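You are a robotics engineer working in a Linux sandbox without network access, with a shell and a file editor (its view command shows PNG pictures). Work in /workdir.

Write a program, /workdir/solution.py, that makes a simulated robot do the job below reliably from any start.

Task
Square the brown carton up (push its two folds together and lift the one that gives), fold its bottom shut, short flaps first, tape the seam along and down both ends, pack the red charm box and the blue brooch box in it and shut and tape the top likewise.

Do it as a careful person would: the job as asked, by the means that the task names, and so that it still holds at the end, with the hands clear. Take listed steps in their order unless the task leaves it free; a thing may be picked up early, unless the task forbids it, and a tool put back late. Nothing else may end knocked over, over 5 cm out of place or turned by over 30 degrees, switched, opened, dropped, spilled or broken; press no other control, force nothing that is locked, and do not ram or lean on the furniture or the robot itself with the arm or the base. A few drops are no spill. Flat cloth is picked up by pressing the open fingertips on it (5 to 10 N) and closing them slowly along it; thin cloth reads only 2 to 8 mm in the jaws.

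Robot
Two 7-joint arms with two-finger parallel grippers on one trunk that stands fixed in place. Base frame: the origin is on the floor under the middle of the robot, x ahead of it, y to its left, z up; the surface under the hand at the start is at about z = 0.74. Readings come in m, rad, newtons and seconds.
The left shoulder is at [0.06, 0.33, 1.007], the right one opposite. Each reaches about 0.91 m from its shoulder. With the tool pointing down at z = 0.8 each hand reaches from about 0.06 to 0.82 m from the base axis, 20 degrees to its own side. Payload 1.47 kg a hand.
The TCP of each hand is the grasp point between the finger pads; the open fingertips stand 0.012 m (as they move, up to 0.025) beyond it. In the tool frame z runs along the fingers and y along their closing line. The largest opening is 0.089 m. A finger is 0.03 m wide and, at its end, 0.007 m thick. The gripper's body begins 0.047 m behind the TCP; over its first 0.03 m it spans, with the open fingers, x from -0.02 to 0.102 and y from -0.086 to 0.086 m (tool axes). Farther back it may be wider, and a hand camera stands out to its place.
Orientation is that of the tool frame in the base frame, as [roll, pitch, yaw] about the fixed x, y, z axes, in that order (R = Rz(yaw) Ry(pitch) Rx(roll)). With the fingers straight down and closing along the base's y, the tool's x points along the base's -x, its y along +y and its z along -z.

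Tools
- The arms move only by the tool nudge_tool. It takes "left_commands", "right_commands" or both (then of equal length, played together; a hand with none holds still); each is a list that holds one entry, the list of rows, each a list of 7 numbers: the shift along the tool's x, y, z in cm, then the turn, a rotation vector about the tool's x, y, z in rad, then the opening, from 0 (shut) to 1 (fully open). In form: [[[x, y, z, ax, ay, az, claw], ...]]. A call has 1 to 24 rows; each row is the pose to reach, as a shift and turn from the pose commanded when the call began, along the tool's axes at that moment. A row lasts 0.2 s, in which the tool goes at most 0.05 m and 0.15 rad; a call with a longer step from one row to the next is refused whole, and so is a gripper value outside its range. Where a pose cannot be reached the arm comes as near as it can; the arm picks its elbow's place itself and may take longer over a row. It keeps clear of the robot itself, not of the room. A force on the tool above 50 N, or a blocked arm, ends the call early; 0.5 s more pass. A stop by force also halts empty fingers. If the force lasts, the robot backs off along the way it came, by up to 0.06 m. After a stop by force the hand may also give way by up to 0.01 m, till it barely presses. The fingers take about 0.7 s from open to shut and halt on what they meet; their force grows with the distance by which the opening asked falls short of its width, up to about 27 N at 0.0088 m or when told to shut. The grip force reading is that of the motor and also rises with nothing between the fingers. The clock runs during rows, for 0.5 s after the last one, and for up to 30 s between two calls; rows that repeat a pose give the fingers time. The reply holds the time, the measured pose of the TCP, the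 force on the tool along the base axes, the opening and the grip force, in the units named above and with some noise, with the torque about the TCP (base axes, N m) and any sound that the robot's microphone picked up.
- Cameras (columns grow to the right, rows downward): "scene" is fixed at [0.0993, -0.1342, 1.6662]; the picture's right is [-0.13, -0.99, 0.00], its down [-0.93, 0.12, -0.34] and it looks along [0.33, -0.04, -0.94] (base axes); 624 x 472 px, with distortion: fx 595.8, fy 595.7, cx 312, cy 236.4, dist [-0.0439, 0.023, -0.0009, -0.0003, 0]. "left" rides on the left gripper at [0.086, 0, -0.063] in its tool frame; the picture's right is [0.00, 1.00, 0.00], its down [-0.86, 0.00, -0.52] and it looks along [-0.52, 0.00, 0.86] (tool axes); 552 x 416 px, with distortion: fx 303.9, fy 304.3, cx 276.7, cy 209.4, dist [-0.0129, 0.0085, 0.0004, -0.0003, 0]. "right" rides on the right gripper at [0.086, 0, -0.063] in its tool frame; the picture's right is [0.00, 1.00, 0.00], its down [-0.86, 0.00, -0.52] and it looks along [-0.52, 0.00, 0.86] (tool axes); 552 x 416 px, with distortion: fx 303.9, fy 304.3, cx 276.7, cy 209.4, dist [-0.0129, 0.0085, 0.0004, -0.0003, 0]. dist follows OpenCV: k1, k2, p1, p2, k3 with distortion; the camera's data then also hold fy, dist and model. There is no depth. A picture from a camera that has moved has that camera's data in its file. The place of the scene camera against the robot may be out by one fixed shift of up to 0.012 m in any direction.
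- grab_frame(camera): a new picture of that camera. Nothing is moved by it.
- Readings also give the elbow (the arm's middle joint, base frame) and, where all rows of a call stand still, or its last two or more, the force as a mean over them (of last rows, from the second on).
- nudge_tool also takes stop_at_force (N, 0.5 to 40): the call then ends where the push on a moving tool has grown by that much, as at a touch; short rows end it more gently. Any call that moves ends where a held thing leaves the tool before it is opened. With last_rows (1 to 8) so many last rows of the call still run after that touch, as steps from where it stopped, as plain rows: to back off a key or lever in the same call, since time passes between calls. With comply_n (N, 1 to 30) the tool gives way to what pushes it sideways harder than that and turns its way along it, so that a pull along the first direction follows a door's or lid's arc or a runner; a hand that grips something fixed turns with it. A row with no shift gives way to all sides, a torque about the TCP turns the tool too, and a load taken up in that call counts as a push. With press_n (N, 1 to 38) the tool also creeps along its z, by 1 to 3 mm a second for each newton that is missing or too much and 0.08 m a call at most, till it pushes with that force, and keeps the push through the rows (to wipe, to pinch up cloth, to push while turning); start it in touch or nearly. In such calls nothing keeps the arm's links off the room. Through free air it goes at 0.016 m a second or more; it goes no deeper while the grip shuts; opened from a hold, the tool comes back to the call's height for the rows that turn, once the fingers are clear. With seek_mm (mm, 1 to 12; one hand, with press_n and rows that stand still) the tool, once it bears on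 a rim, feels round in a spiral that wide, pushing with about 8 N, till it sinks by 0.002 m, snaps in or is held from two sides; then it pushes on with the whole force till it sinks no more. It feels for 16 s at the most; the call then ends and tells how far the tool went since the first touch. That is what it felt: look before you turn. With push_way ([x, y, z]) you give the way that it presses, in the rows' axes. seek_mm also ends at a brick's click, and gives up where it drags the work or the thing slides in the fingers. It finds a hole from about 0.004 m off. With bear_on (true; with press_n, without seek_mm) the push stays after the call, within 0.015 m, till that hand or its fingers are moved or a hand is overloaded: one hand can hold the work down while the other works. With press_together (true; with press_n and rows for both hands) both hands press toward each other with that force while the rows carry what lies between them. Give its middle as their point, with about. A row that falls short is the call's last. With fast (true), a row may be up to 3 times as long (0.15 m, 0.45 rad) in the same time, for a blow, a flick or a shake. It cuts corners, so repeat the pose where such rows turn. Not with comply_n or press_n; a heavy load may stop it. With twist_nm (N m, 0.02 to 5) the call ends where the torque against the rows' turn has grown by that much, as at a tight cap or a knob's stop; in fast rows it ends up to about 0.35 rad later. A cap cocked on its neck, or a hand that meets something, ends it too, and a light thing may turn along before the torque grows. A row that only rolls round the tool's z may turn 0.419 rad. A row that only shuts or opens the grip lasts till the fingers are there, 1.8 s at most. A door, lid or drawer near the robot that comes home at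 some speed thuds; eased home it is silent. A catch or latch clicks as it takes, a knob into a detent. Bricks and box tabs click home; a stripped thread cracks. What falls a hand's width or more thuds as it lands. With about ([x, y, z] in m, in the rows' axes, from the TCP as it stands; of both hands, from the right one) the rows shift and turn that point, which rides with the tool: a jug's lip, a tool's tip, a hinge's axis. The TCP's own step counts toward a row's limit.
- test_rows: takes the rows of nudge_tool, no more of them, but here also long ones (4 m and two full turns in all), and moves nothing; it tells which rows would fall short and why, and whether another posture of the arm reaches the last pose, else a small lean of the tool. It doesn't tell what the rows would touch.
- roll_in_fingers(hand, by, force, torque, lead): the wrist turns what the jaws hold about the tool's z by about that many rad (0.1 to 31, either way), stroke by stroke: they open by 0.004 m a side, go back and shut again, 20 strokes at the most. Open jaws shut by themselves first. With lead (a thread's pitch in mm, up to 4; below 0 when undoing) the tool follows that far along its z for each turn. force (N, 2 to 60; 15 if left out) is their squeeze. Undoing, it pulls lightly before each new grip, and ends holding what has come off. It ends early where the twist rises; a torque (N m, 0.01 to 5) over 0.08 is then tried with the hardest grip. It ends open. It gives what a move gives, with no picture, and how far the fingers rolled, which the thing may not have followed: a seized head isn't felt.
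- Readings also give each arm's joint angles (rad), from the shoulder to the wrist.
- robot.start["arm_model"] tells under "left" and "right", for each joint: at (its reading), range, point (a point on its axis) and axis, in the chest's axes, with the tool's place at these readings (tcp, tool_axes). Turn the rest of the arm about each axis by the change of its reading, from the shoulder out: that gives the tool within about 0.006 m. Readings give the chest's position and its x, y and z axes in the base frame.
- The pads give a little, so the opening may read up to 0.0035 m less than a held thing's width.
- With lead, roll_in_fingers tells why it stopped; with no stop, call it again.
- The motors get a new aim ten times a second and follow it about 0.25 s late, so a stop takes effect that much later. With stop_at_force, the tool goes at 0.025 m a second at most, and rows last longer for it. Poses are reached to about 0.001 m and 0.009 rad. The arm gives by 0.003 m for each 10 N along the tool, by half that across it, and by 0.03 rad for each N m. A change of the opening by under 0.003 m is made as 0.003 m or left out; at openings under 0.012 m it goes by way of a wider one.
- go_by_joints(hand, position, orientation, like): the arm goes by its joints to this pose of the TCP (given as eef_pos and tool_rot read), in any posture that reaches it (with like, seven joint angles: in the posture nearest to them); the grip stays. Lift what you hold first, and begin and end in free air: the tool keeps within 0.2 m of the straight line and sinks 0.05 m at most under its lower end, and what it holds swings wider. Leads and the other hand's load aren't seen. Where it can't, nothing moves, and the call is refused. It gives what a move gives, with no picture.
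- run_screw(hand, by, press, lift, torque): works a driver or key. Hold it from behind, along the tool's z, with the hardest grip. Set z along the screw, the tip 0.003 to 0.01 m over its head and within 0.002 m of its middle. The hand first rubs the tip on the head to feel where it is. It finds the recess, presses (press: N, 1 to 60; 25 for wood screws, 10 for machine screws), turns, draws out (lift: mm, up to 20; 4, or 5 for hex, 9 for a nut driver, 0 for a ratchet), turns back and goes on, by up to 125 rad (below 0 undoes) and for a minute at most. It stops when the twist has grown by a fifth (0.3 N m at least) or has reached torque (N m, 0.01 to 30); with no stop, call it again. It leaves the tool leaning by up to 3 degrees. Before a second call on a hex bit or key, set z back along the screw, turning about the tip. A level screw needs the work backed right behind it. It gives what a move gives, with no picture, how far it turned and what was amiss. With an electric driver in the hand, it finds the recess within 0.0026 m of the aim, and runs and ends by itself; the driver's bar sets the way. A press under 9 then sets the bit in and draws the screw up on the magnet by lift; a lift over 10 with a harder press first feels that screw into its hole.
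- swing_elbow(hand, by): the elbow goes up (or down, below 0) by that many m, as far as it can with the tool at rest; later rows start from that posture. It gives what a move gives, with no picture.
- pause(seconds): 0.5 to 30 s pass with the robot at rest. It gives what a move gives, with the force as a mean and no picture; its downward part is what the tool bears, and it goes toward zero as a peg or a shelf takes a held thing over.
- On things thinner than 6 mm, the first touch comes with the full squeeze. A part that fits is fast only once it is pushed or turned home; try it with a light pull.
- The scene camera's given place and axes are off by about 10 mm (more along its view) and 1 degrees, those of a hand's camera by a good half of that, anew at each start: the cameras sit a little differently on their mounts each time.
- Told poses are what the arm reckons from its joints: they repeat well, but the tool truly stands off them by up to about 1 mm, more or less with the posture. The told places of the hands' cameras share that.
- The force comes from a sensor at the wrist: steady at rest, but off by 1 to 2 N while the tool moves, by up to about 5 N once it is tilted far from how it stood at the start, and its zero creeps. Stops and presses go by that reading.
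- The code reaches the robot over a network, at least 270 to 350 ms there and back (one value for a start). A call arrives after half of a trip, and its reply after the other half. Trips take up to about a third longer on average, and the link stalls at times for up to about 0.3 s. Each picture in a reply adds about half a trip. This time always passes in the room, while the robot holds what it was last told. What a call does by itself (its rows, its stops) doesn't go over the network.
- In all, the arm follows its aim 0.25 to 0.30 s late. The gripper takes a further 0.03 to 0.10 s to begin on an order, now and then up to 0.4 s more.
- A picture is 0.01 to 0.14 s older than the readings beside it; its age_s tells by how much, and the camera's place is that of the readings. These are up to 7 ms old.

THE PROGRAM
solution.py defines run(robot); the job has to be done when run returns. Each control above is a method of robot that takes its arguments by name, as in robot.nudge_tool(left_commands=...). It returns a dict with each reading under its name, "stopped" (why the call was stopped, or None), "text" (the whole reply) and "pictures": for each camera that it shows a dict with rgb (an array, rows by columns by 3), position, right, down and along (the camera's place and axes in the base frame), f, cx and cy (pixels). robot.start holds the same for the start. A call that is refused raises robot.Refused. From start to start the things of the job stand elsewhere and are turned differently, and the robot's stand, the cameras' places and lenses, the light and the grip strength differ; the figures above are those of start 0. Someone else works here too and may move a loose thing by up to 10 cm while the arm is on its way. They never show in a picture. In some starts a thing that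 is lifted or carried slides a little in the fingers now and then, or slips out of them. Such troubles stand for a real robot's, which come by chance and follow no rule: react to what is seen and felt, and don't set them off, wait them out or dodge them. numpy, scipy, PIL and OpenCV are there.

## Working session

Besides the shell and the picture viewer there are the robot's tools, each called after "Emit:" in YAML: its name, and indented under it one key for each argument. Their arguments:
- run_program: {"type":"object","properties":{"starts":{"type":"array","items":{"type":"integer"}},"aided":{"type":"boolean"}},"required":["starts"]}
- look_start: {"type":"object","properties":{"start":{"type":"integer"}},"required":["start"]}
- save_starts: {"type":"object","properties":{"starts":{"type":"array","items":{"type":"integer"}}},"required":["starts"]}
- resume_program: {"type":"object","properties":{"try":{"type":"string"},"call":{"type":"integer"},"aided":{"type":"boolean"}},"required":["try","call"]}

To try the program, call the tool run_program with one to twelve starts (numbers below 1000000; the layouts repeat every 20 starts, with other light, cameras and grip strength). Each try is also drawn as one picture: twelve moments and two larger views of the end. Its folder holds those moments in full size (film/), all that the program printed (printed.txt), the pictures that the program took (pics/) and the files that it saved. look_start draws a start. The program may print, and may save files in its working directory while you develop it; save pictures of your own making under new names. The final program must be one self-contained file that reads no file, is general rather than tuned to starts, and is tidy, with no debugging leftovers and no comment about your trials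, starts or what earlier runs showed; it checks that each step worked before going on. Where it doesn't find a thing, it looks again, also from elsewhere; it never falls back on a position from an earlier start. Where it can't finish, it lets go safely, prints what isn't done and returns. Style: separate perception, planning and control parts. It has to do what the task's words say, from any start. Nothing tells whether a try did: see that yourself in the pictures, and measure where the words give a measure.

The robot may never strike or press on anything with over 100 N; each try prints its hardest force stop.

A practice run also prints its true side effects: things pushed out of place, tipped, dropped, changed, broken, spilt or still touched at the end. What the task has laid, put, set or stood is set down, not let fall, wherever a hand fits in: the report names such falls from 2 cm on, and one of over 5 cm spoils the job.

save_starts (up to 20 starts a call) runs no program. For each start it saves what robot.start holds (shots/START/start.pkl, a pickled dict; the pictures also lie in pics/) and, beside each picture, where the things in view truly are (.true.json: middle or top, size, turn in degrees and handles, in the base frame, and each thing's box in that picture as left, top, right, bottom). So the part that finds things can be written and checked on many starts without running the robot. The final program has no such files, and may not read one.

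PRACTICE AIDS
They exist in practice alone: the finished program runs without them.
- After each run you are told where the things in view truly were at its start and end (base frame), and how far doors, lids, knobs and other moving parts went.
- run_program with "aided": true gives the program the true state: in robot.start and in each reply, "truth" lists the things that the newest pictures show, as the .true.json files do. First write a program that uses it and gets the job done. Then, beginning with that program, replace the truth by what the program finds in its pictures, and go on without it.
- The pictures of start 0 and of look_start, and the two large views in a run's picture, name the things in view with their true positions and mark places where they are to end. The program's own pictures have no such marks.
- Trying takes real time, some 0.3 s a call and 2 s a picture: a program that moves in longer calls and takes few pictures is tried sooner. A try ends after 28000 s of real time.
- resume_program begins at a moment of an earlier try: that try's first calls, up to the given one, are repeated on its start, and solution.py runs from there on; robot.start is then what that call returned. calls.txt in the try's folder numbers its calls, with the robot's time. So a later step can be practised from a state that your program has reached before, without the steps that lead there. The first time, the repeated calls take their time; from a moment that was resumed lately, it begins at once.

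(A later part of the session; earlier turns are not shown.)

View /workdir/runs/108_start240/film.png

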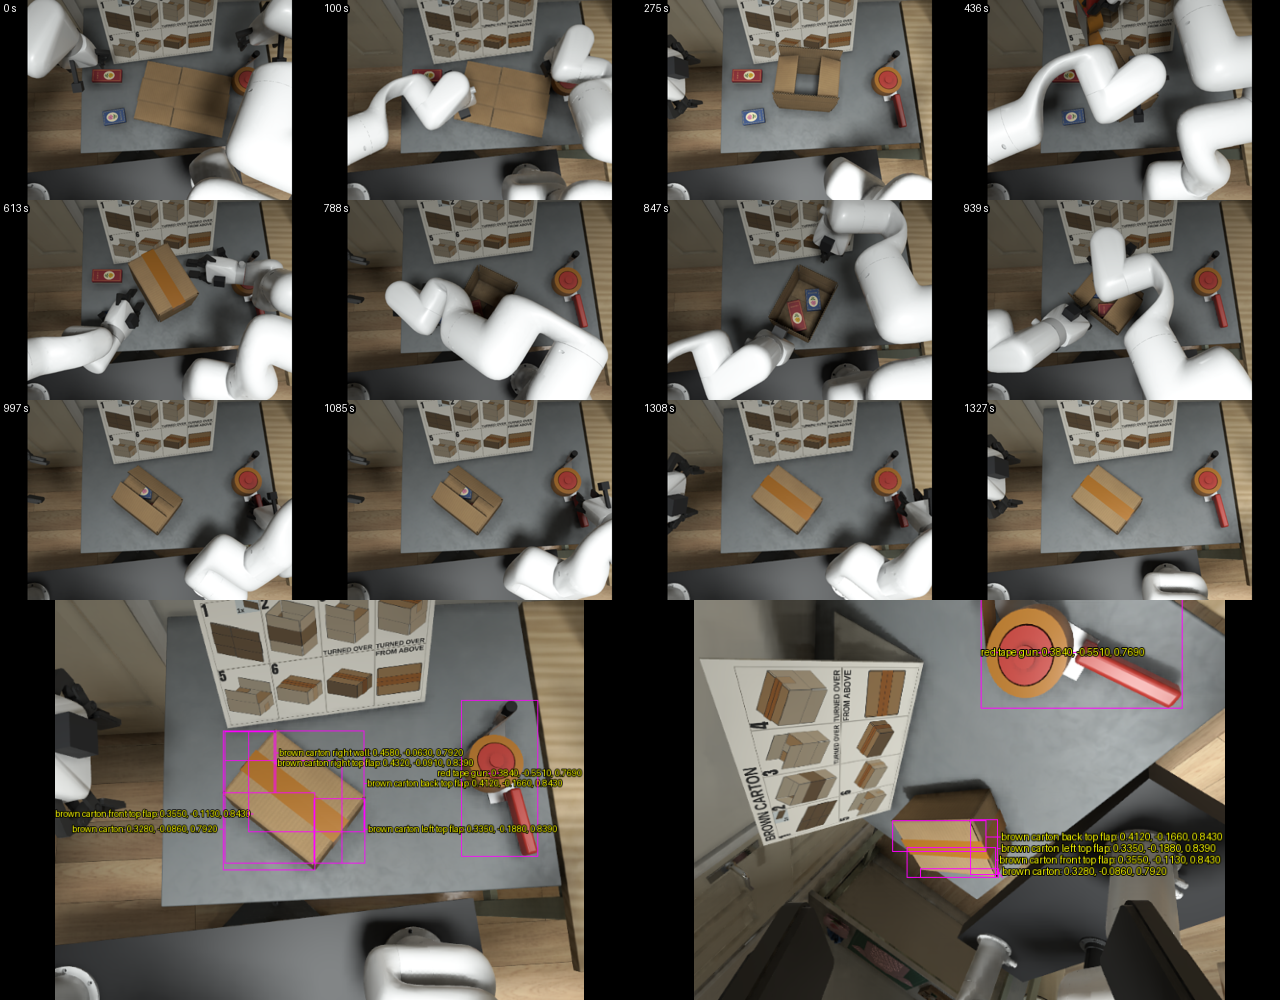

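```bash
cd /workdir && python3 - <<'E'
import cv2,numpy as np
def L(s,n):
    im=cv2.imread('runs/108_start%d/pics/%s.png'%(s,n)); im=cv2.resize(im,(420,316)); im=(255*(im/255.)**0.7).astype(np.uint8); cv2.putText(im,'%d %s'%(s,n),(2,16),0,.6,(255,255,0),2); return im
cv2.imwrite('view/pk108.png',np.vstack([np.hstack([L(233,'492_left'),L(234,'492_left'),L(234,'657_scene'),L(240,'600_right')]),np.hstack([L(240,'615_right'),L(240,'657_right'),L(240,'670_right'),L(240,'694_right')])]))
E
grep -n "def set_down" -A26 src/78_worker.py | head -60; sed -n '625,660p' runs/108_start240/calls.txt
```

```text
95:    def set_down(self, paths):
96-        """Lower what is held till it stands, and let go; if it meets something early, take it up again."""
97-        (side, path), = paths.items()
98-        self.play(paths, "hover")
99-        if not self.hands.move(side, *path["near"], step=0.01, stop_at_force=4.0):
100-            self.hands.move(side, path["down"][0].shifted(-UP * 0.01), step=0.002, stop_at_force=3.0)
101-        if not self.hands.holds(side):
102-            raise Setback("the hand lost what it held")
103-        if self.hands.aim[side].p[2] > path["down"][0].p[2] + 0.022:
104-            raise Setback("something is in the way of what is set down")
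105-        self.hands.load[side] = NO_LOAD
106-        self.hands.grip(side, path["release"][0].grip)
107-        self.play(paths, "leave", step=0.015)
108-
109:    def set_down_here(self, side, open_grip):
110-        """Lower what is held straight down, and let go only if something bears it."""
111-        stop = self.hands.shift(side, UP * (TABLE - self.hands.aim[side].p[2]), step=0.005, stop_at_force=3.0)
112-        if stop and not self.hands.fell_short(side):
113-            self.hands.load[side] = NO_LOAD
114-            self.hands.grip(side, open_grip)
115-            self.hands.shift(side, UP * HOVER, step=0.015)
116-
117-    @contextmanager
118-    def holding(self, paths):
119-        """Keep the left hand pressed on the lid meanwhile."""
120-        self.play(paths, "hover")
121-        self.press(paths, "press", {"left": -UP}, 12.0, 0.0005)
122-        yield
123-        self.play(paths, "hover")
124-
125-    def withdraw(self, carton):
126-        """Let go of the carton, and raise the hands from wherever they are till they are clear of it."""
127-        block, = carton.blocks()
128-        height, paths = block.corners()[:, 2].max() + 0.06, {}
129-        for side in SIDES:
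130-            loaded = len(self.hands.load[side])
131-            if self.hands.holds(side) and not loaded:
132-                self.hands.shift(side, -UP * 0.025, step=0.002, stop_at_force=3.0)
133-                self.hands.grip(side, 0.5)
134-            aim = self.hands.aim[side]
135-            lowest = aim.points(self.hands.spheres(side)[:, :3])[:, 2].min()
625 1122.7 s go_by_joints
626 1124.5 s go_by_joints
627 1125.9 s go_by_joints
628 1128.2 s go_by_joints
629 1129.7 s go_by_joints
630 1131.3 s go_by_joints
631 1132.9 s go_by_joints
632 1134.6 s go_by_joints
633 1136.2 s go_by_joints
634 1137.9 s go_by_joints
635 1138.2 s grab_frame
636 1139.6 s nudge_tool
637 1143.1 s nudge_tool
638 1144.1 s nudge_tool
639 1152.2 s nudge_tool
640 1153.9 s go_by_joints
641 1155.3 s go_by_joints
642 1157.0 s go_by_joints
643 1158.5 s go_by_joints
644 1160.8 s go_by_joints
645 1162.3 s go_by_joints
646 1163.8 s go_by_joints
647 1166.0 s go_by_joints
648 1166.3 s grab_frame
649 1166.8 s grab_frame
650 1167.3 s grab_frame
651 1169.4 s go_by_joints
652 1170.9 s go_by_joints
653 1172.5 s go_by_joints
654 1173.7 s go_by_joints
655 1176.7 s go_by_joints
656 1178.4 s go_by_joints
657 1178.8 s grab_frame
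658 1179.3 s grab_frame
659 1180.0 s grab_frame
660 1181.3 s nudge_tool
```

View /workdir/view/pk108.png

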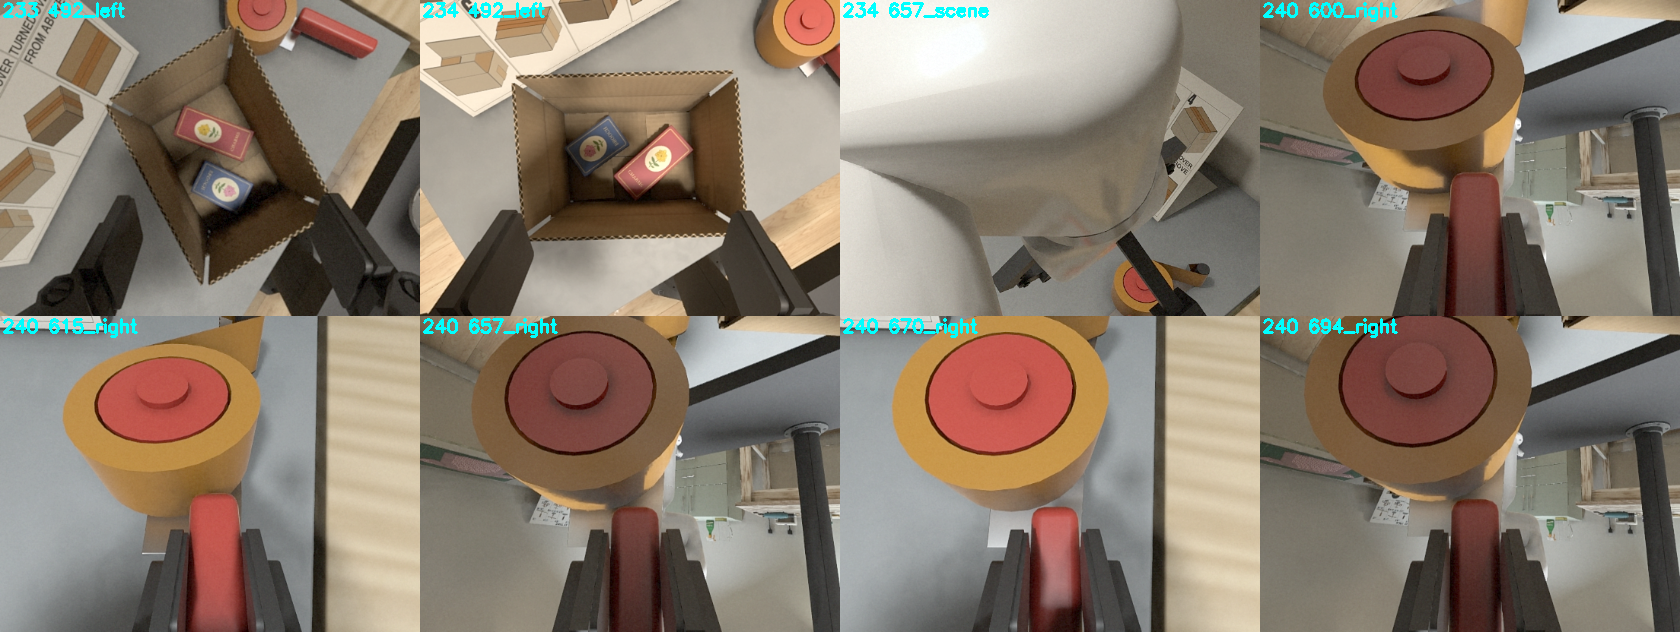

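Emit:
run_program:
  starts: [244,245,246,247,248,249,250,251,255,259,260,262]

```text
start 244: the program ran to its end; ended at 1136 s after 630 calls; force stops 0; side effects: none; picture: runs/110_start244/film.png
truly, at the start (base frame, m): brown carton middle [0.495, -0.067, 0.742], turned 13.0 degrees; red charm box middle [0.659, 0.211, 0.755], turned -99.0 degrees; brown carton inside top [0.505, -0.111, 0.818], turned 13.0 degrees; blue brooch box middle [0.507, 0.159, 0.757], turned -141.0 degrees; brown carton left bottom flap middle [0.485, -0.157, 0.748], turned to 0.0 degrees (shut 90.0, open 0.0); brown carton left wall middle [0.466, -0.074, 0.748], turned to 2.0 degrees (shut 90.0, open 0.0); brown carton front bottom flap middle [0.515, -0.154, 0.742], turned to 0.0 degrees (shut 90.0, open 0.0); brown carton left top flap middle [0.447, 0.009, 0.748], turned to 0.0 degrees (shut 90.0, open 0.0); brown carton front top flap middle [0.475, 0.019, 0.742], turned to 0.0 degrees (shut 90.0, open 0.0); brown carton back top flap middle [0.621, 0.053, 0.751], turned to 0.0 degrees (shut 90.0, open 0.0); red tape gun middle [0.591, -0.352, 0.769], turned 9.0 degrees; brown carton back bottom flap middle [0.661, -0.12, 0.751], turned to 0.0 degrees (shut 90.0, open 0.0); brown carton back wall middle [0.641, -0.033, 0.751], turned to 178.0 degrees (shut 90.0, open 0.0); brown carton right bottom flap middle [0.69, -0.109, 0.744], turned to -0.0 degrees (shut 90.0, open 0.0)
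truly, at the end (base frame, m): brown carton middle [0.526, -0.084, 0.792], turned 165.0 degrees; brown carton right top flap middle [0.477, 0.01, 0.839], turned to 90.0 degrees (shut 90.0, open 0.0); brown carton back top flap middle [0.55, 0.029, 0.843], turned to 90.3 degrees (shut 90.0, open 0.0)
truly, parts that move: brown carton left bottom flap turns from 90 (shut) to 0 (open) degrees: 0 at the start, 0 to 137 on the way, 89.7 at the end; brown carton left wall turns from 90 (shut) to 0 (open) degrees: 2 at the start, 2 to 135 on the way, 87.4 at the end; brown carton front bottom flap turns from 90 (shut) to 0 (open) degrees: 0 at the start, 0 to 90.7 on the way, 90 at the end; brown carton left top flap turns from 90 (shut) to 0 (open) degrees: 0 at the start, 0 to 128.9 on the way, 90 at the end; brown carton front top flap turns from 90 (shut) to 0 (open) degrees: 0 at the start, -1.5 to 90.7 on the way, 90.3 at the end; brown carton back top flap turns from 90 (shut) to 0 (open) degrees: 0 at the start, -2.3 to 90.3 on the way, 90.3 at the end; brown carton back bottom flap turns from 90 (shut) to 0 (open) degrees: 0 at the start, -2.4 to 90.3 on the way, 90.2 at the end; brown carton back wall turns from 90 (shut) to 0 (open) degrees: 178 at the start, 45 to 178 on the way, 92.6 at the end

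start 245: the program ran to its end; ended at 748 s after 419 calls; force stops 0; side effects: none; picture: runs/110_start245/film.png
truly, at the start (base frame, m): brown carton middle [0.524, 0.029, 0.742], turned -59.0 degrees; red charm box middle [0.627, 0.24, 0.755], turned 77.0 degrees; brown carton inside top [0.486, 0.006, 0.818], turned -59.0 degrees; blue brooch box middle [0.431, 0.202, 0.757], turned -111.0 degrees; brown carton back bottom flap middle [0.524, -0.145, 0.751], turned to 0.0 degrees (shut 90.0, open 0.0); brown carton front bottom flap middle [0.448, -0.016, 0.742], turned to 0.0 degrees (shut 90.0, open 0.0); brown carton left bottom flap middle [0.436, 0.012, 0.748], turned to 0.0 degrees (shut 90.0, open 0.0); brown carton back wall middle [0.601, -0.1, 0.751], turned to 178.0 degrees (shut 90.0, open 0.0); brown carton left wall middle [0.509, 0.055, 0.748], turned to 2.0 degrees (shut 90.0, open 0.0); brown carton left top flap middle [0.582, 0.098, 0.748], turned to 0.0 degrees (shut 90.0, open 0.0); brown carton back top flap middle [0.677, -0.055, 0.751], turned to 0.0 degrees (shut 90.0, open 0.0); brown carton front top flap middle [0.601, 0.074, 0.742], turned to 0.0 degrees (shut 90.0, open 0.0); red tape gun middle [0.563, -0.372, 0.769], turned 6.0 degrees; carton leaflet middle [0.864, -0.096, 0.873], turned -89.0 degrees
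truly, at the end (base frame, m): brown carton middle [0.595, 0.021, 0.866], turned -10.0 degrees; red charm box middle [0.627, 0.24, 0.755], turned 77.0 degrees; brown carton inside top [0.609, 0.097, 0.911], turned -10.0 degrees; blue brooch box middle [0.712, -0.426, 0.757], turned -89.0 degrees; brown carton left bottom flap middle [0.544, 0.107, 0.913], turned to 90.0 degrees (shut 90.0, open 0.0); brown carton left wall middle [0.507, 0.115, 0.866], turned to 87.4 degrees (shut 90.0, open 0.0); brown carton back bottom flap middle [0.622, 0.134, 0.917], turned to 90.3 degrees (shut 90.0, open 0.0); brown carton back wall middle [0.629, 0.171, 0.866], turned to 92.6 degrees (shut 90.0, open 0.0); red tape gun middle [0.44, -0.555, 0.769], turned 160.0 degrees; brown carton front bottom flap middle [0.602, 0.059, 0.917], turned to 90.3 degrees (shut 90.0, open 0.0)
truly, parts that move: brown carton back bottom flap turns from 90 (shut) to 0 (open) degrees: 0 at the start, -0.2 to 90.3 on the way, 90.3 at the end; brown carton front bottom flap turns from 90 (shut) to 0 (open) degrees: 0 at the start, -2.3 to 90.7 on the way, 90.3 at the end; brown carton left bottom flap turns from 90 (shut) to 0 (open) degrees: 0 at the start, 0 to 130.9 on the way, 90 at the end; brown carton back wall turns from 90 (shut) to 0 (open) degrees: 178 at the start, 45 to 178 on the way, 92.6 at the end; brown carton left wall turns from 90 (shut) to 0 (open) degrees: 2 at the start, 2 to 135 on the way, 87.4 at the end; brown carton left top flap turns from 90 (shut) to 0 (open) degrees: 0 at the start, 0 to 0 on the way, -0 at the end; brown carton back top flap turns from 90 (shut) to 0 (open) degrees: 0 at the start, 0 to 2.5 on the way, 0.9 at the end; brown carton front top flap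 turns from 90 (shut) to 0 (open) degrees: 0 at the start, 0 to 1.1 on the way, 0.4 at the end
Could not tape the bottom yet: something is in the way of what is set down
Could not tape the bottom yet: the right arm did not get through: stopped (right hand): the held thing left the tool; the commanded pose is now the measured one
Could not put the tape gun back yet: the hands have no room at the tape gun
Could not put the tape gun back yet: the hands have no room at the tape gun
Could not put the tape gun back yet: the right arm did not get through: stopped (right hand): the held thing left the tool; the commanded pose is now the measured one
Could not put the tape gun back yet: the hands have no room at the tape gun
Could not put the tape gun back yet: the hands have no room at the tape gun
Not done: put the tape gun back; turn its top up; set it ready for packing; pack the red box; pack the blue box; fold the top's short flaps; fold the top's long flaps; take the tape gun; tape the top; put the tape gun back

start 246: the program ran to its end; ended at 1066 s after 597 calls; force stops 0; side effects: none; picture: runs/110_start246/film.png
truly, at the start (base frame, m): brown carton middle [0.494, -0.018, 0.742], turned -98.0 degrees; red charm box middle [0.604, 0.224, 0.755], turned 6.0 degrees; brown carton inside top [0.45, -0.012, 0.818], turned -98.0 degrees; blue brooch box middle [0.35, 0.183, 0.757], turned -128.0 degrees; brown carton back wall middle [0.474, -0.167, 0.751], turned to 178.0 degrees (shut 90.0, open 0.0); brown carton back bottom flap middle [0.386, -0.155, 0.751], turned to 0.0 degrees (shut 90.0, open 0.0); brown carton back top flap middle [0.562, -0.178, 0.751], turned to 0.0 degrees (shut 90.0, open 0.0); red tape gun middle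 [0.499, -0.37, 0.769], turned 9.0 degrees; brown carton front bottom flap middle [0.406, -0.006, 0.742], turned to 0.0 degrees (shut 90.0, open 0.0); brown carton left wall middle [0.498, 0.012, 0.748], turned to 2.0 degrees (shut 90.0, open 0.0); brown carton front top flap middle [0.582, -0.03, 0.742], turned to 0.0 degrees (shut 90.0, open 0.0); brown carton left bottom flap middle [0.414, 0.023, 0.748], turned to 0.0 degrees (shut 90.0, open 0.0); brown carton left top flap middle [0.582, 0.0, 0.748], turned to 0.0 degrees (shut 90.0, open 0.0); carton leaflet middle [0.784, -0.069, 0.873], turned -86.0 degrees
truly, at the end (base frame, m): brown carton middle [0.405, -0.07, 0.792], turned 35.0 degrees; brown carton left top flap middle [0.394, -0.169, 0.839], turned to 90.0 degrees (shut 90.0, open 0.0); brown carton back top flap middle [0.476, -0.161, 0.843], turned to 90.3 degrees (shut 90.0, open 0.0); red tape gun middle [0.492, -0.372, 0.769], turned 11.0 degrees; brown carton left wall middle [0.364, -0.192, 0.792], turned to 87.4 degrees (shut 90.0, open 0.0)
truly, parts that move: brown carton back wall turns from 90 (shut) to 0 (open) degrees: 178 at the start, 45 to 178 on the way, 92.6 at the end; brown carton back bottom flap turns from 90 (shut) to 0 (open) degrees: 0 at the start, -2.2 to 90.7 on the way, 90 at the end; brown carton back top flap turns from 90 (shut) to 0 (open) degrees: 0 at the start, -1.8 to 90.3 on the way, 90.3 at the end; brown carton front bottom flap turns from 90 (shut) to 0 (open) degrees: 0 at the start, -0.5 to 90.3 on the way, 90.1 at the end; brown carton left wall turns from 90 (shut) to 0 (open) degrees: 2 at the start, 2 to 135 on the way, 87.4 at the end; brown carton front top flap turns from 90 (shut) to 0 (open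) degrees: 0 at the start, -0.2 to 90.7 on the way, 90.3 at the end; brown carton left bottom flap turns from 90 (shut) to 0 (open) degrees: 0 at the start, 0 to 140.4 on the way, 89.8 at the end; brown carton left top flap turns from 90 (shut) to 0 (open) degrees: 0 at the start, 0 to 129.3 on the way, 90 at the end

start 247: the program ran to its end; ended at 1201 s after 654 calls; force stops 0; side effects: none; picture: runs/110_start247/film.png
truly, at the start (base frame, m): brown carton middle [0.53, -0.108, 0.742], turned -94.0 degrees; red charm box middle [0.533, 0.141, 0.755], turned 62.0 degrees; brown carton inside top [0.485, -0.104, 0.818], turned -94.0 degrees; blue brooch box middle [0.403, 0.087, 0.757], turned 12.0 degrees; brown carton back top flap middle [0.608, -0.264, 0.751], turned to 0.0 degrees (shut 90.0, open 0.0); brown carton back wall middle [0.519, -0.257, 0.751], turned to 178.0 degrees (shut 90.0, open 0.0); brown carton back bottom flap middle [0.431, -0.251, 0.751], turned to 0.0 degrees (shut 90.0, open 0.0); red tape gun middle [0.562, -0.443, 0.769], turned 7.0 degrees; brown carton front top flap middle [0.619, -0.114, 0.742], turned to 0.0 degrees (shut 90.0, open 0.0); carton leaflet middle [0.778, -0.107, 0.873], turned -80.0 degrees; brown carton left top flap middle [0.617, -0.084, 0.748], turned to 0.0 degrees (shut 90.0, open 0.0); brown carton left wall middle [0.532, -0.078, 0.748], turned to 2.0 degrees (shut 90.0, open 0.0); brown carton front bottom flap middle [0.441, -0.101, 0.742], turned to 0.0 degrees (shut 90.0, open 0.0); brown carton left bottom flap middle [0.447, -0.071, 0.748], turned to 0.0 degrees (shut 90.0, open 0.0)
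truly, at the end (base frame, m): brown carton middle [0.526, -0.274, 0.792], turned -158.0 degrees; brown carton right top flap middle [0.431, -0.228, 0.839], turned to 90.0 degrees (shut 90.0, open 0.0); brown carton front top flap middle [0.512, -0.238, 0.843], turned to 90.3 degrees (shut 90.0, open 0.0)
truly, parts that move: brown carton back top flap turns from 90 (shut) to 0 (open) degrees: 0 at the start, -0.2 to 90.7 on the way, 90.3 at the end; brown carton back wall turns from 90 (shut) to 0 (open) degrees: 178 at the start, 45 to 178 on the way, 92.3 at the end; brown carton back bottom flap turns from 90 (shut) to 0 (open) degrees: 0 at the start, -2.3 to 90.3 on the way, 90.1 at the end; brown carton front top flap turns from 90 (shut) to 0 (open) degrees: 0 at the start, -2.3 to 90.3 on the way, 90.3 at the end; brown carton left top flap turns from 90 (shut) to 0 (open) degrees: 0 at the start, 0 to 127.9 on the way, 90 at the end; brown carton left wall turns from 90 (shut) to 0 (open) degrees: 2 at the start, 2 to 135 on the way, 87.7 at the end; brown carton front bottom flap turns from 90 (shut) to 0 (open) degrees: 0 at the start, -0.1 to 90.7 on the way, 90 at the end; brown carton left bottom flap turns from 90 (shut) to 0 (open) degrees: 0 at the start, 0 to 130.9 on the way, 89.7 at the end
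Could not pack the blue box yet: the blue box has moved

start 248: the program ran to its end; ended at 1165 s after 637 calls; force stops 0; side effects: none; picture: runs/110_start248/film.png
truly, at the start (base frame, m): brown carton middle [0.466, -0.007, 0.742], turned -120.0 degrees; red charm box middle [0.63, 0.189, 0.755], turned -105.0 degrees; brown carton inside top [0.428, 0.016, 0.818], turned -120.0 degrees; blue brooch box middle [0.429, 0.218, 0.757], turned -57.0 degrees; brown carton back wall middle [0.39, -0.136, 0.751], turned to 178.0 degrees (shut 90.0, open 0.0); brown carton back top flap middle [0.467, -0.181, 0.751], turned to 0.0 degrees (shut 90.0, open 0.0); brown carton front top flap middle [0.543, -0.052, 0.742], turned to 0.0 degrees (shut 90.0, open 0.0); brown carton left wall middle [0.482, 0.019, 0.748], turned to 2.0 degrees (shut 90.0, open 0.0); brown carton back bottom flap middle [0.314, -0.091, 0.751], turned to 0.0 degrees (shut 90.0, open 0.0); brown carton left top flap middle [0.555, -0.024, 0.748], turned to 0.0 degrees (shut 90.0, open 0.0); brown carton front bottom flap middle [0.39, 0.038, 0.742], turned to 0.0 degrees (shut 90.0, open 0.0); brown carton left bottom flap middle [0.408, 0.062, 0.748], turned to 0.0 degrees (shut 90.0, open 0.0); carton leaflet middle [0.754, -0.138, 0.873], turned -90.0 degrees; red tape gun middle [0.451, -0.38, 0.769], turned 4.0 degrees
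truly, at the end (base frame, m): brown carton middle [0.48, 0.027, 0.792], turned -165.0 degrees; brown carton back top flap middle [0.444, 0.137, 0.843], turned to 90.3 degrees (shut 90.0, open 0.0); brown carton right top flap middle [0.391, 0.085, 0.839], turned to 90.0 degrees (shut 90.0, open 0.0); brown carton front top flap middle [0.471, 0.064, 0.843], turned to 90.3 degrees (shut 90.0, open 0.0); brown carton left top flap middle [0.524, 0.117, 0.839], turned to 90.0 degrees (shut 90.0, open 0.0); brown carton back wall middle [0.435, 0.174, 0.792], turned to 92.6 degrees (shut 90.0, open 0.0); brown carton right wall middle [0.354, 0.073, 0.792], turned to 87.4 degrees (shut 90.0, open 0.0); red tape gun middle [0.449, -0.38, 0.769], turned 8.0 degrees; brown carton left wall middle [0.561, 0.128, 0.792], turned to 87.4 degrees (shut 90.0, open 0.0)
truly, parts that move: brown carton back wall turns from 90 (shut) to 0 (open) degrees: 178 at the start, 45 to 178 on the way, 92.6 at the end; brown carton back top flap turns from 90 (shut) to 0 (open) degrees: 0 at the start, -1.5 to 90.7 on the way, 90.3 at the end; brown carton front top flap turns from 90 (shut) to 0 (open) degrees: 0 at the start, -0.7 to 90.3 on the way, 90.3 at the end; brown carton left wall turns from 90 (shut) to 0 (open) degrees: 2 at the start, 2 to 135 on the way, 87.4 at the end; brown carton back bottom flap turns from 90 (shut) to 0 (open) degrees: 0 at the start, -0.4 to 90.3 on the way, 90.1 at the end; brown carton left top flap turns from 90 (shut) to 0 (open) degrees: 0 at the start, 0 to 128.7 on the way, 90 at the end; brown carton front bottom flap turns from 90 (shut) to 0 (open) degrees: 0 at the start, -2.3 to 90.7 on the way, 90.1 at the end; brown carton left bottom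 flap turns from 90 (shut) to 0 (open) degrees: 0 at the start, 0 to 128.8 on the way, 89.7 at the end

start 249: the program ran to its end; ended at 1378 s after 788 calls; force stops 0; side effects: none; picture: runs/110_start249/film.png
truly, at the start (base frame, m): brown carton middle [0.436, -0.104, 0.742], turned -100.0 degrees; red charm box middle [0.484, 0.108, 0.755], turned -163.0 degrees; brown carton inside top [0.392, -0.096, 0.818], turned -100.0 degrees; blue brooch box middle [0.372, 0.112, 0.757], turned 60.0 degrees; brown carton back wall middle [0.409, -0.252, 0.751], turned to 178.0 degrees (shut 90.0, open 0.0); brown carton back bottom flap middle [0.321, -0.236, 0.751], turned to 0.0 degrees (shut 90.0, open 0.0); brown carton back top flap middle [0.496, -0.268, 0.751], turned to 0.0 degrees (shut 90.0, open 0.0); brown carton left wall middle [0.441, -0.075, 0.748], turned to 2.0 degrees (shut 90.0, open 0.0); brown carton front bottom flap middle [0.348, -0.089, 0.742], turned to 0.0 degrees (shut 90.0, open 0.0); brown carton left bottom flap middle [0.357, -0.06, 0.748], turned to 0.0 degrees (shut 90.0, open 0.0); brown carton front top flap middle [0.523, -0.12, 0.742], turned to 0.0 degrees (shut 90.0, open 0.0); brown carton left top flap middle [0.525, -0.09, 0.748], turned to 0.0 degrees (shut 90.0, open 0.0); red tape gun middle [0.502, -0.469, 0.769], turned 12.0 degrees; carton leaflet middle [0.764, -0.152, 0.873], turned -83.0 degrees
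truly, at the end (base frame, m): brown carton middle [0.452, -0.351, 0.792], turned -158.0 degrees; brown carton right top flap middle [0.356, -0.306, 0.839], turned to 90.0 degrees (shut 90.0, open 0.0); brown carton front top flap middle [0.438, -0.316, 0.843], turned to 90.3 degrees (shut 90.0, open 0.0); brown carton right wall middle [0.321, -0.322, 0.792], turned to 87.4 degrees (shut 90.0, open 0.0); brown carton back top flap middle [0.402, -0.247, 0.843], turned to 90.3 degrees (shut 90.0, open 0.0); brown carton left top flap middle [0.484, -0.256, 0.839], turned to 90.0 degrees (shut 90.0, open 0.0); red tape gun middle [0.502, -0.47, 0.769], turned 15.0 degrees
truly, parts that move: brown carton back wall turns from 90 (shut) to 0 (open) degrees: 178 at the start, 45 to 178 on the way, 92.6 at the end; brown carton back bottom flap turns from 90 (shut) to 0 (open) degrees: 0 at the start, -2.3 to 90.7 on the way, 90.2 at the end; brown carton back top flap turns from 90 (shut) to 0 (open) degrees: 0 at the start, -2.3 to 90.3 on the way, 90.3 at the end; brown carton left wall turns from 90 (shut) to 0 (open) degrees: 2 at the start, 2 to 135 on the way, 87.4 at the end; brown carton front bottom flap turns from 90 (shut) to 0 (open) degrees: 0 at the start, -0.1 to 90.3 on the way, 90 at the end; brown carton left bottom flap turns from 90 (shut) to 0 (open) degrees: 0 at the start, 0 to 130.6 on the way, 89.7 at the end; brown carton front top flap turns from 90 (shut) to 0 (open) degrees: 0 at the start, -1.4 to 90.3 on the way, 90.3 at the end; brown carton left top flap turns from 90 (shut) to 0 (open) degrees: 0 at the start, 0 to 128.9 on the way, 90 at the end
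Could not tape the bottom yet: stopped in row 1 (right hand): the held thing left the tool; the commanded pose is now the measured one
Could not tape the top yet: the tape gun had slid in the fingers

start 250: the program ran to its end; ended at 1230 s after 665 calls; force stops 0; side effects: none; picture: runs/110_start250/film.png
truly, at the start (base frame, m): brown carton middle [0.574, -0.146, 0.742], turned -86.0 degrees; red charm box middle [0.607, 0.099, 0.755], turned -118.0 degrees; brown carton inside top [0.53, -0.149, 0.818], turned -86.0 degrees; blue brooch box middle [0.48, 0.111, 0.757], turned -8.0 degrees; red tape gun middle [0.559, -0.473, 0.769], turned 6.0 degrees; brown carton back wall middle [0.586, -0.295, 0.751], turned to 178.0 degrees (shut 90.0, open 0.0); brown carton back bottom flap middle [0.498, -0.302, 0.751], turned to 0.0 degrees (shut 90.0, open 0.0); brown carton back top flap middle [0.675, -0.288, 0.751], turned to 0.0 degrees (shut 90.0, open 0.0); brown carton front bottom flap middle [0.486, -0.153, 0.742], turned to 0.0 degrees (shut 90.0, open 0.0); brown carton left bottom flap middle [0.487, -0.122, 0.748], turned to 0.0 degrees (shut 90.0, open 0.0); brown carton left wall middle [0.572, -0.116, 0.748], turned to 2.0 degrees (shut 90.0, open 0.0); brown carton front top flap middle [0.663, -0.139, 0.742], turned to 0.0 degrees (shut 90.0, open 0.0); brown carton left top flap middle [0.657, -0.109, 0.748], turned to 0.0 degrees (shut 90.0, open 0.0); carton leaflet middle [0.821, -0.101, 0.873], turned -91.0 degrees
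truly, at the end (base frame, m): brown carton middle [0.531, -0.264, 0.792], turned -155.0 degrees; brown carton right top flap middle [0.432, -0.224, 0.839], turned to 90.0 degrees (shut 90.0, open 0.0)
truly, parts that move: brown carton back wall turns from 90 (shut) to 0 (open) degrees: 178 at the start, 45 to 178 on the way, 92.6 at the end; brown carton back bottom flap turns from 90 (shut) to 0 (open) degrees: 0 at the start, -1.5 to 90.7 on the way, 90.1 at the end; brown carton back top flap turns from 90 (shut) to 0 (open) degrees: 0 at the start, -1.5 to 90.7 on the way, 90.3 at the end; brown carton front bottom flap turns from 90 (shut) to 0 (open) degrees: 0 at the start, -2.3 to 90.3 on the way, 90 at the end; brown carton left bottom flap turns from 90 (shut) to 0 (open) degrees: 0 at the start, 0 to 127.7 on the way, 89.7 at the end; brown carton left wall turns from 90 (shut) to 0 (open) degrees: 2 at the start, 2 to 135 on the way, 87.4 at the end; brown carton front top flap turns from 90 (shut) to 0 (open) degrees: 0 at the start, -2.2 to 90.3 on the way, 90.2 at the end; brown carton left top flap turns from 90 (shut) to 0 (open) degrees: 0 at the start, 0 to 126.8 on the way, 90 at the end

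start 251: the program ran to its end; ended at 1154 s after 651 calls; force stops 0; side effects: none; picture: runs/110_start251/film.png
truly, at the start (base frame, m): brown carton middle [0.494, 0.012, 0.742], turned -84.0 degrees; red charm box middle [0.572, 0.202, 0.755], turned -132.0 degrees; brown carton inside top [0.45, 0.007, 0.818], turned -84.0 degrees; blue brooch box middle [0.422, 0.249, 0.757], turned -45.0 degrees; brown carton back bottom flap middle [0.422, -0.147, 0.751], turned to 0.0 degrees (shut 90.0, open 0.0); brown carton back wall middle [0.51, -0.137, 0.751], turned to 178.0 degrees (shut 90.0, open 0.0); brown carton front bottom flap middle [0.406, 0.002, 0.742], turned to 0.0 degrees (shut 90.0, open 0.0); brown carton back top flap middle [0.598, -0.128, 0.751], turned to 0.0 degrees (shut 90.0, open 0.0); brown carton left bottom flap middle [0.407, 0.033, 0.748], turned to 0.0 degrees (shut 90.0, open 0.0); brown carton left wall middle [0.491, 0.042, 0.748], turned to 2.0 degrees (shut 90.0, open 0.0); brown carton front top flap middle [0.583, 0.021, 0.742], turned to 0.0 degrees (shut 90.0, open 0.0); brown carton left top flap middle [0.576, 0.051, 0.748], turned to 0.0 degrees (shut 90.0, open 0.0); red tape gun middle [0.566, -0.346, 0.769], turned 11.0 degrees; carton leaflet middle [0.839, -0.027, 0.873], turned -84.0 degrees
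truly, at the end (base frame, m): brown carton middle [0.547, -0.071, 0.792], turned 165.0 degrees; brown carton right top flap middle [0.499, 0.023, 0.839], turned to 90.0 degrees (shut 90.0, open 0.0); brown carton back top flap middle [0.572, 0.042, 0.843], turned to 90.3 degrees (shut 90.0, open 0.0)
truly, parts that move: brown carton back bottom flap turns from 90 (shut) to 0 (open) degrees: 0 at the start, -1.2 to 90.3 on the way, 90.1 at the end; brown carton back wall turns from 90 (shut) to 0 (open) degrees: 178 at the start, 45 to 178 on the way, 92.6 at the end; brown carton front bottom flap turns from 90 (shut) to 0 (open) degrees: 0 at the start, -2.5 to 90.7 on the way, 90 at the end; brown carton back top flap turns from 90 (shut) to 0 (open) degrees: 0 at the start, -2.3 to 90.3 on the way, 90.3 at the end; brown carton left bottom flap turns from 90 (shut) to 0 (open) degrees: 0 at the start, 0 to 126.5 on the way, 89.7 at the end; brown carton left wall turns from 90 (shut) to 0 (open) degrees: 2 at the start, 2 to 135 on the way, 87.4 at the end; brown carton front top flap turns from 90 (shut) to 0 (open) degrees: 0 at the start, -1.6 to 90.7 on the way, 90.3 at the end; brown carton left top flap turns from 90 (shut) to 0 (open) degrees: 0 at the start, 0 to 127.5 on the way, 90 at the end

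start 255: the program ran to its end; ended at 1165 s after 646 calls; force stops 0; side effects: none; picture: runs/110_start255/film.png
truly, at the start (base frame, m): brown carton middle [0.447, -0.182, 0.742], turned -95.0 degrees; red charm box middle [0.649, 0.037, 0.755], turned -127.0 degrees; brown carton inside top [0.403, -0.179, 0.818], turned -95.0 degrees; blue brooch box middle [0.405, 0.05, 0.757], turned 0.0 degrees; brown carton back wall middle [0.435, -0.332, 0.751], turned to 178.0 degrees (shut 90.0, open 0.0); brown carton back bottom flap middle [0.346, -0.324, 0.751], turned to 0.0 degrees (shut 90.0, open 0.0); brown carton back top flap middle [0.523, -0.339, 0.751], turned to 0.0 degrees (shut 90.0, open 0.0); brown carton left wall middle [0.45, -0.152, 0.748], turned to 2.0 degrees (shut 90.0, open 0.0); brown carton front bottom flap middle [0.359, -0.175, 0.742], turned to 0.0 degrees (shut 90.0, open 0.0); brown carton front top flap middle [0.536, -0.19, 0.742], turned to 0.0 degrees (shut 90.0, open 0.0); brown carton left bottom flap middle [0.365, -0.145, 0.748], turned to 0.0 degrees (shut 90.0, open 0.0); brown carton left top flap middle [0.535, -0.16, 0.748], turned to 0.0 degrees (shut 90.0, open 0.0); red tape gun middle [0.463, -0.548, 0.769], turned 4.0 degrees; carton leaflet middle [0.757, -0.269, 0.873], turned -91.0 degrees
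truly, at the end (base frame, m): brown carton middle [0.462, -0.13, 0.792], turned 27.0 degrees; brown carton front top flap middle [0.479, -0.164, 0.843], turned to 90.3 degrees (shut 90.0, open 0.0); red tape gun middle [0.459, -0.554, 0.769], turned 9.0 degrees
truly, parts that move: brown carton back wall turns from 90 (shut) to 0 (open) degrees: 178 at the start, 45 to 178 on the way, 92.6 at the end; brown carton back bottom flap turns from 90 (shut) to 0 (open) degrees: 0 at the start, -0.1 to 90.3 on the way, 90.1 at the end; brown carton back top flap turns from 90 (shut) to 0 (open) degrees: 0 at the start, -1.7 to 90.3 on the way, 90.3 at the end; brown carton left wall turns from 90 (shut) to 0 (open) degrees: 2 at the start, 2 to 135 on the way, 87.4 at the end; brown carton front bottom flap turns from 90 (shut) to 0 (open) degrees: 0 at the start, -2.4 to 90.7 on the way, 90.1 at the end; brown carton front top flap turns from 90 (shut) to 0 (open) degrees: 0 at the start, -2.1 to 90.3 on the way, 90.3 at the end; brown carton left bottom flap turns from 90 (shut) to 0 (open) degrees: 0 at the start, 0 to 124.4 on the way, 89.9 at the end; brown carton left top flap turns from 90 (shut) to 0 (open) degrees: 0 at the start, 0 to 128.1 on the way, 90 at the end

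start 259: the program ran to its end; ended at 546 s after 249 calls; force stops 0; side effects: none; picture: runs/110_start259/film.png
truly, at the start (base frame, m): brown carton middle [0.44, -0.206, 0.742], turned -83.0 degrees; red charm box middle [0.503, 0.003, 0.755], turned 86.0 degrees; brown carton inside top [0.395, -0.211, 0.818], turned -83.0 degrees; blue brooch box middle [0.375, 0.026, 0.757], turned 56.0 degrees; brown carton back bottom flap middle [0.37, -0.365, 0.751], turned to 0.0 degrees (shut 90.0, open 0.0); brown carton right bottom flap middle [0.377, -0.395, 0.744], turned to -0.0 degrees (shut 90.0, open 0.0); brown carton back wall middle [0.458, -0.354, 0.751], turned to 178.0 degrees (shut 90.0, open 0.0); brown carton right wall middle [0.462, -0.384, 0.744], turned to 2.0 degrees (shut 90.0, open 0.0); brown carton left top flap middle [0.52, -0.165, 0.748], turned to 0.0 degrees (shut 90.0, open 0.0); brown carton left wall middle [0.436, -0.176, 0.748], turned to 2.0 degrees (shut 90.0, open 0.0); red tape gun middle [0.446, -0.53, 0.769], turned -1.0 degrees; brown carton back top flap middle [0.546, -0.343, 0.751], turned to 0.0 degrees (shut 90.0, open 0.0); brown carton front bottom flap middle [0.351, -0.216, 0.742], turned to 0.0 degrees (shut 90.0, open 0.0); brown carton right top flap middle [0.546, -0.374, 0.744], turned to -0.0 degrees (shut 90.0, open 0.0); brown carton left bottom flap middle [0.352, -0.186, 0.748], turned to 0.0 degrees (shut 90.0, open 0.0); brown carton front top flap middle [0.528, -0.195, 0.742], turned to 0.0 degrees (shut 90.0, open 0.0)
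truly, at the end (base frame, m): brown carton middle [0.288, -0.182, 0.866], turned -91.0 degrees; red charm box middle [0.748, 0.078, 0.755], turned 84.0 degrees; brown carton inside top [0.365, -0.183, 0.911], turned -91.0 degrees; blue brooch box middle [0.358, 0.118, 0.757], turned -96.0 degrees; brown carton left bottom flap middle [0.365, -0.115, 0.928], turned to 67.3 degrees (shut 90.0, open 0.0); brown carton right bottom flap middle [0.365, -0.259, 0.929], turned to 66.2 degrees (shut 90.0, open 0.0); brown carton left wall middle [0.368, -0.08, 0.866], turned to 87.4 degrees (shut 90.0, open 0.0); brown carton right wall middle [0.363, -0.294, 0.866], turned to 87.4 degrees (shut 90.0, open 0.0); brown carton front bottom flap middle [0.288, -0.182, 0.955], turned to -0.6 degrees (shut 90.0, open 0.0); brown carton back bottom flap middle [0.442, -0.192, 0.955], turned to -0.8 degrees (shut 90.0, open 0.0); red tape gun middle [0.446, -0.53, 0.769], turned -1.0 degrees; brown carton left top flap middle [0.368, -0.08, 0.782], turned to 0.0 degrees (shut 90.0, open 0.0)
truly, parts that move: brown carton back bottom flap turns from 90 (shut) to 0 (open) degrees: 0 at the start, -0.8 to 0 on the way, -0.8 at the end; brown carton right bottom flap turns from 90 (shut) to 0 (open) degrees: -0 at the start, -0 to 127.9 on the way, 66.2 at the end; brown carton back wall turns from 90 (shut) to 0 (open) degrees: 178 at the start, 45 to 178 on the way, 92.6 at the end; brown carton right wall turns from 90 (shut) to 0 (open) degrees: 2 at the start, 2 to 135 on the way, 87.4 at the end; brown carton left top flap turns from 90 (shut) to 0 (open) degrees: 0 at the start, 0 to 0 on the way, 0 at the end; brown carton left wall turns from 90 (shut) to 0 (open) degrees: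 2 at the start, 2 to 135 on the way, 87.4 at the end; brown carton back top flap turns from 90 (shut) to 0 (open) degrees: 0 at the start, 0 to 0.5 on the way, 0.1 at the end; brown carton front bottom flap turns from 90 (shut) to 0 (open) degrees: 0 at the start, -0.6 to 0 on the way, -0.6 at the end
Could not fold the bottom's long flaps yet: the hands have no room at the carton
Could not fold the bottom's long flaps yet: the hands have no room at the carton
Could not fold the bottom's long flaps yet: the hands have no room at the carton
Could not fold the bottom's long flaps yet: the hands have no room at the carton
Could not fold the bottom's long flaps yet: the hands have no room at the carton
Not done: fold the bottom's long flaps; take the tape gun; tape the bottom; put the tape gun back; turn its top up; set it ready for packing; pack the red box; pack the blue box; fold the top's short flaps; fold the top's long flaps; take the tape gun; tape the top; put the tape gun back

start 260: the program ran to its end; ended at 1175 s after 637 calls; force stops 0; side effects: none; picture: runs/110_start260/film.png
truly, at the start (base frame, m): brown carton middle [0.413, -0.212, 0.742], turned -109.0 degrees; red charm box middle [0.511, 0.015, 0.755], turned 173.0 degrees; brown carton inside top [0.371, -0.198, 0.818], turned -109.0 degrees; blue brooch box middle [0.338, -0.003, 0.757], turned 3.0 degrees; red tape gun middle [0.385, -0.55, 0.769], turned 1.0 degrees; brown carton back top flap middle [0.449, -0.383, 0.751], turned to 0.0 degrees (shut 90.0, open 0.0); brown carton back wall middle [0.365, -0.354, 0.751], turned to 178.0 degrees (shut 90.0, open 0.0); brown carton back bottom flap middle [0.281, -0.326, 0.751], turned to 0.0 degrees (shut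 90.0, open 0.0); brown carton front top flap middle [0.497, -0.241, 0.742], turned to 0.0 degrees (shut 90.0, open 0.0); brown carton left top flap middle [0.503, -0.211, 0.748], turned to 0.0 degrees (shut 90.0, open 0.0); carton leaflet middle [0.668, -0.22, 0.873], turned -88.0 degrees; brown carton left wall middle [0.423, -0.184, 0.748], turned to 2.0 degrees (shut 90.0, open 0.0); brown carton front bottom flap middle [0.329, -0.184, 0.742], turned to 0.0 degrees (shut 90.0, open 0.0); brown carton left bottom flap middle [0.342, -0.156, 0.748], turned to 0.0 degrees (shut 90.0, open 0.0)
truly, at the end (base frame, m): brown carton middle [0.421, -0.235, 0.792], turned -136.0 degrees; brown carton left top flap middle [0.416, -0.135, 0.839], turned to 90.0 degrees (shut 90.0, open 0.0); brown carton back top flap middle [0.337, -0.156, 0.843], turned to 90.3 degrees (shut 90.0, open 0.0); red tape gun middle [0.382, -0.55, 0.769], turned 3.0 degrees; brown carton left wall middle [0.443, -0.107, 0.792], turned to 88.0 degrees (shut 90.0, open 0.0); brown carton front top flap middle [0.395, -0.208, 0.843], turned to 90.3 degrees (shut 90.0, open 0.0); brown carton back wall middle [0.311, -0.128, 0.792], turned to 92.0 degrees (shut 90.0, open 0.0); brown carton right top flap middle [0.316, -0.228, 0.839], turned to 90.0 degrees (shut 90.0, open 0.0)
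truly, parts that move: brown carton back top flap turns from 90 (shut) to 0 (open) degrees: 0 at the start, -2.3 to 90.8 on the way, 90.3 at the end; brown carton back wall turns from 90 (shut) to 0 (open) degrees: 178 at the start, 45 to 178 on the way, 92 at the end; brown carton back bottom flap turns from 90 (shut) to 0 (open) degrees: 0 at the start, -2.3 to 90.7 on the way, 90.1 at the end; brown carton front top flap turns from 90 (shut) to 0 (open) degrees: 0 at the start, 0 to 90.3 on the way, 90.3 at the end; brown carton left top flap turns from 90 (shut) to 0 (open) degrees: 0 at the start, 0 to 128.9 on the way, 90 at the end; brown carton left wall turns from 90 (shut) to 0 (open) degrees: 2 at the start, 2 to 135 on the way, 88 at the end; brown carton front bottom flap turns from 90 (shut) to 0 (open) degrees: 0 at the start, 0 to 90.3 on the way, 90 at the end; brown carton left bottom flap turns from 90 (shut) to 0 (open) degrees: 0 at the start, 0 to 138.4 on the way, 89.7 at the end

start 262: the program ran to its end; ended at 1180 s after 657 calls; force stops 0; side effects: none; picture: runs/110_start262/film.png
truly, at the start (base frame, m): brown carton middle [0.363, -0.117, 0.742], turned -71.0 degrees; red charm box middle [0.615, 0.036, 0.755], turned 85.0 degrees; brown carton inside top [0.321, -0.131, 0.818], turned -71.0 degrees; blue brooch box middle [0.484, 0.072, 0.757], turned -131.0 degrees; brown carton back wall middle [0.412, -0.259, 0.751], turned to 178.0 degrees (shut 90.0, open 0.0); brown carton back top flap middle [0.496, -0.23, 0.751], turned to 0.0 degrees (shut 90.0, open 0.0); brown carton back bottom flap middle [0.327, -0.287, 0.751], turned to 0.0 degrees (shut 90.0, open 0.0); brown carton left wall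 middle [0.354, -0.088, 0.748], turned to 2.0 degrees (shut 90.0, open 0.0); brown carton front top flap middle [0.447, -0.088, 0.742], turned to 0.0 degrees (shut 90.0, open 0.0); brown carton left top flap middle [0.434, -0.061, 0.748], turned to 0.0 degrees (shut 90.0, open 0.0); brown carton front bottom flap middle [0.279, -0.145, 0.742], turned to 0.0 degrees (shut 90.0, open 0.0); brown carton left bottom flap middle [0.273, -0.116, 0.748], turned to 0.0 degrees (shut 90.0, open 0.0); carton leaflet middle [0.713, -0.245, 0.873], turned -94.0 degrees; red tape gun middle [0.389, -0.503, 0.769], turned -1.0 degrees
truly, at the end (base frame, m): brown carton middle [0.433, -0.192, 0.792], turned 19.0 degrees; red tape gun middle [0.382, -0.501, 0.769], turned 0.0 degrees; brown carton left top flap middle [0.395, -0.285, 0.839], turned to 90.0 degrees (shut 90.0, open 0.0); brown carton back top flap middle [0.475, -0.3, 0.843], turned to 90.3 degrees (shut 90.0, open 0.0)
truly, parts that move: brown carton back wall turns from 90 (shut) to 0 (open) degrees: 178 at the start, 45 to 178 on the way, 92.1 at the end; brown carton back top flap turns from 90 (shut) to 0 (open) degrees: 0 at the start, -2.2 to 90.3 on the way, 90.3 at the end; brown carton back bottom flap turns from 90 (shut) to 0 (open) degrees: 0 at the start, -2.3 to 90.3 on the way, 90 at the end; brown carton left wall turns from 90 (shut) to 0 (open) degrees: 2 at the start, 2 to 135 on the way, 87.9 at the end; brown carton front top flap turns from 90 (shut) to 0 (open) degrees: 0 at the start, -1.9 to 90.7 on the way, 90.3 at the end; brown carton left top flap turns from 90 (shut) to 0 (open) degrees: 0 at the start, 0 to 129.2 on the way, 90 at the end; brown carton front bottom flap turns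 from 90 (shut) to 0 (open) degrees: 0 at the start, -0.2 to 90.7 on the way, 90 at the end; brown carton left bottom flap turns from 90 (shut) to 0 (open) degrees: 0 at the start, 0 to 134.7 on the way, 89.8 at the end
Could not pack the blue box yet: stopped in row 6 (left hand): the held thing left the tool; the commanded pose is now the measured one
```

```bash
cd /workdir; python3 - <<'E'
import cv2
for s in (245,259):
    im=cv2.imread('/workdir/runs/110_start%d/film.png'%s); cv2.imwrite('/workdir/view/f%d.png'%s,im)
E
```

```text
(no output)
```

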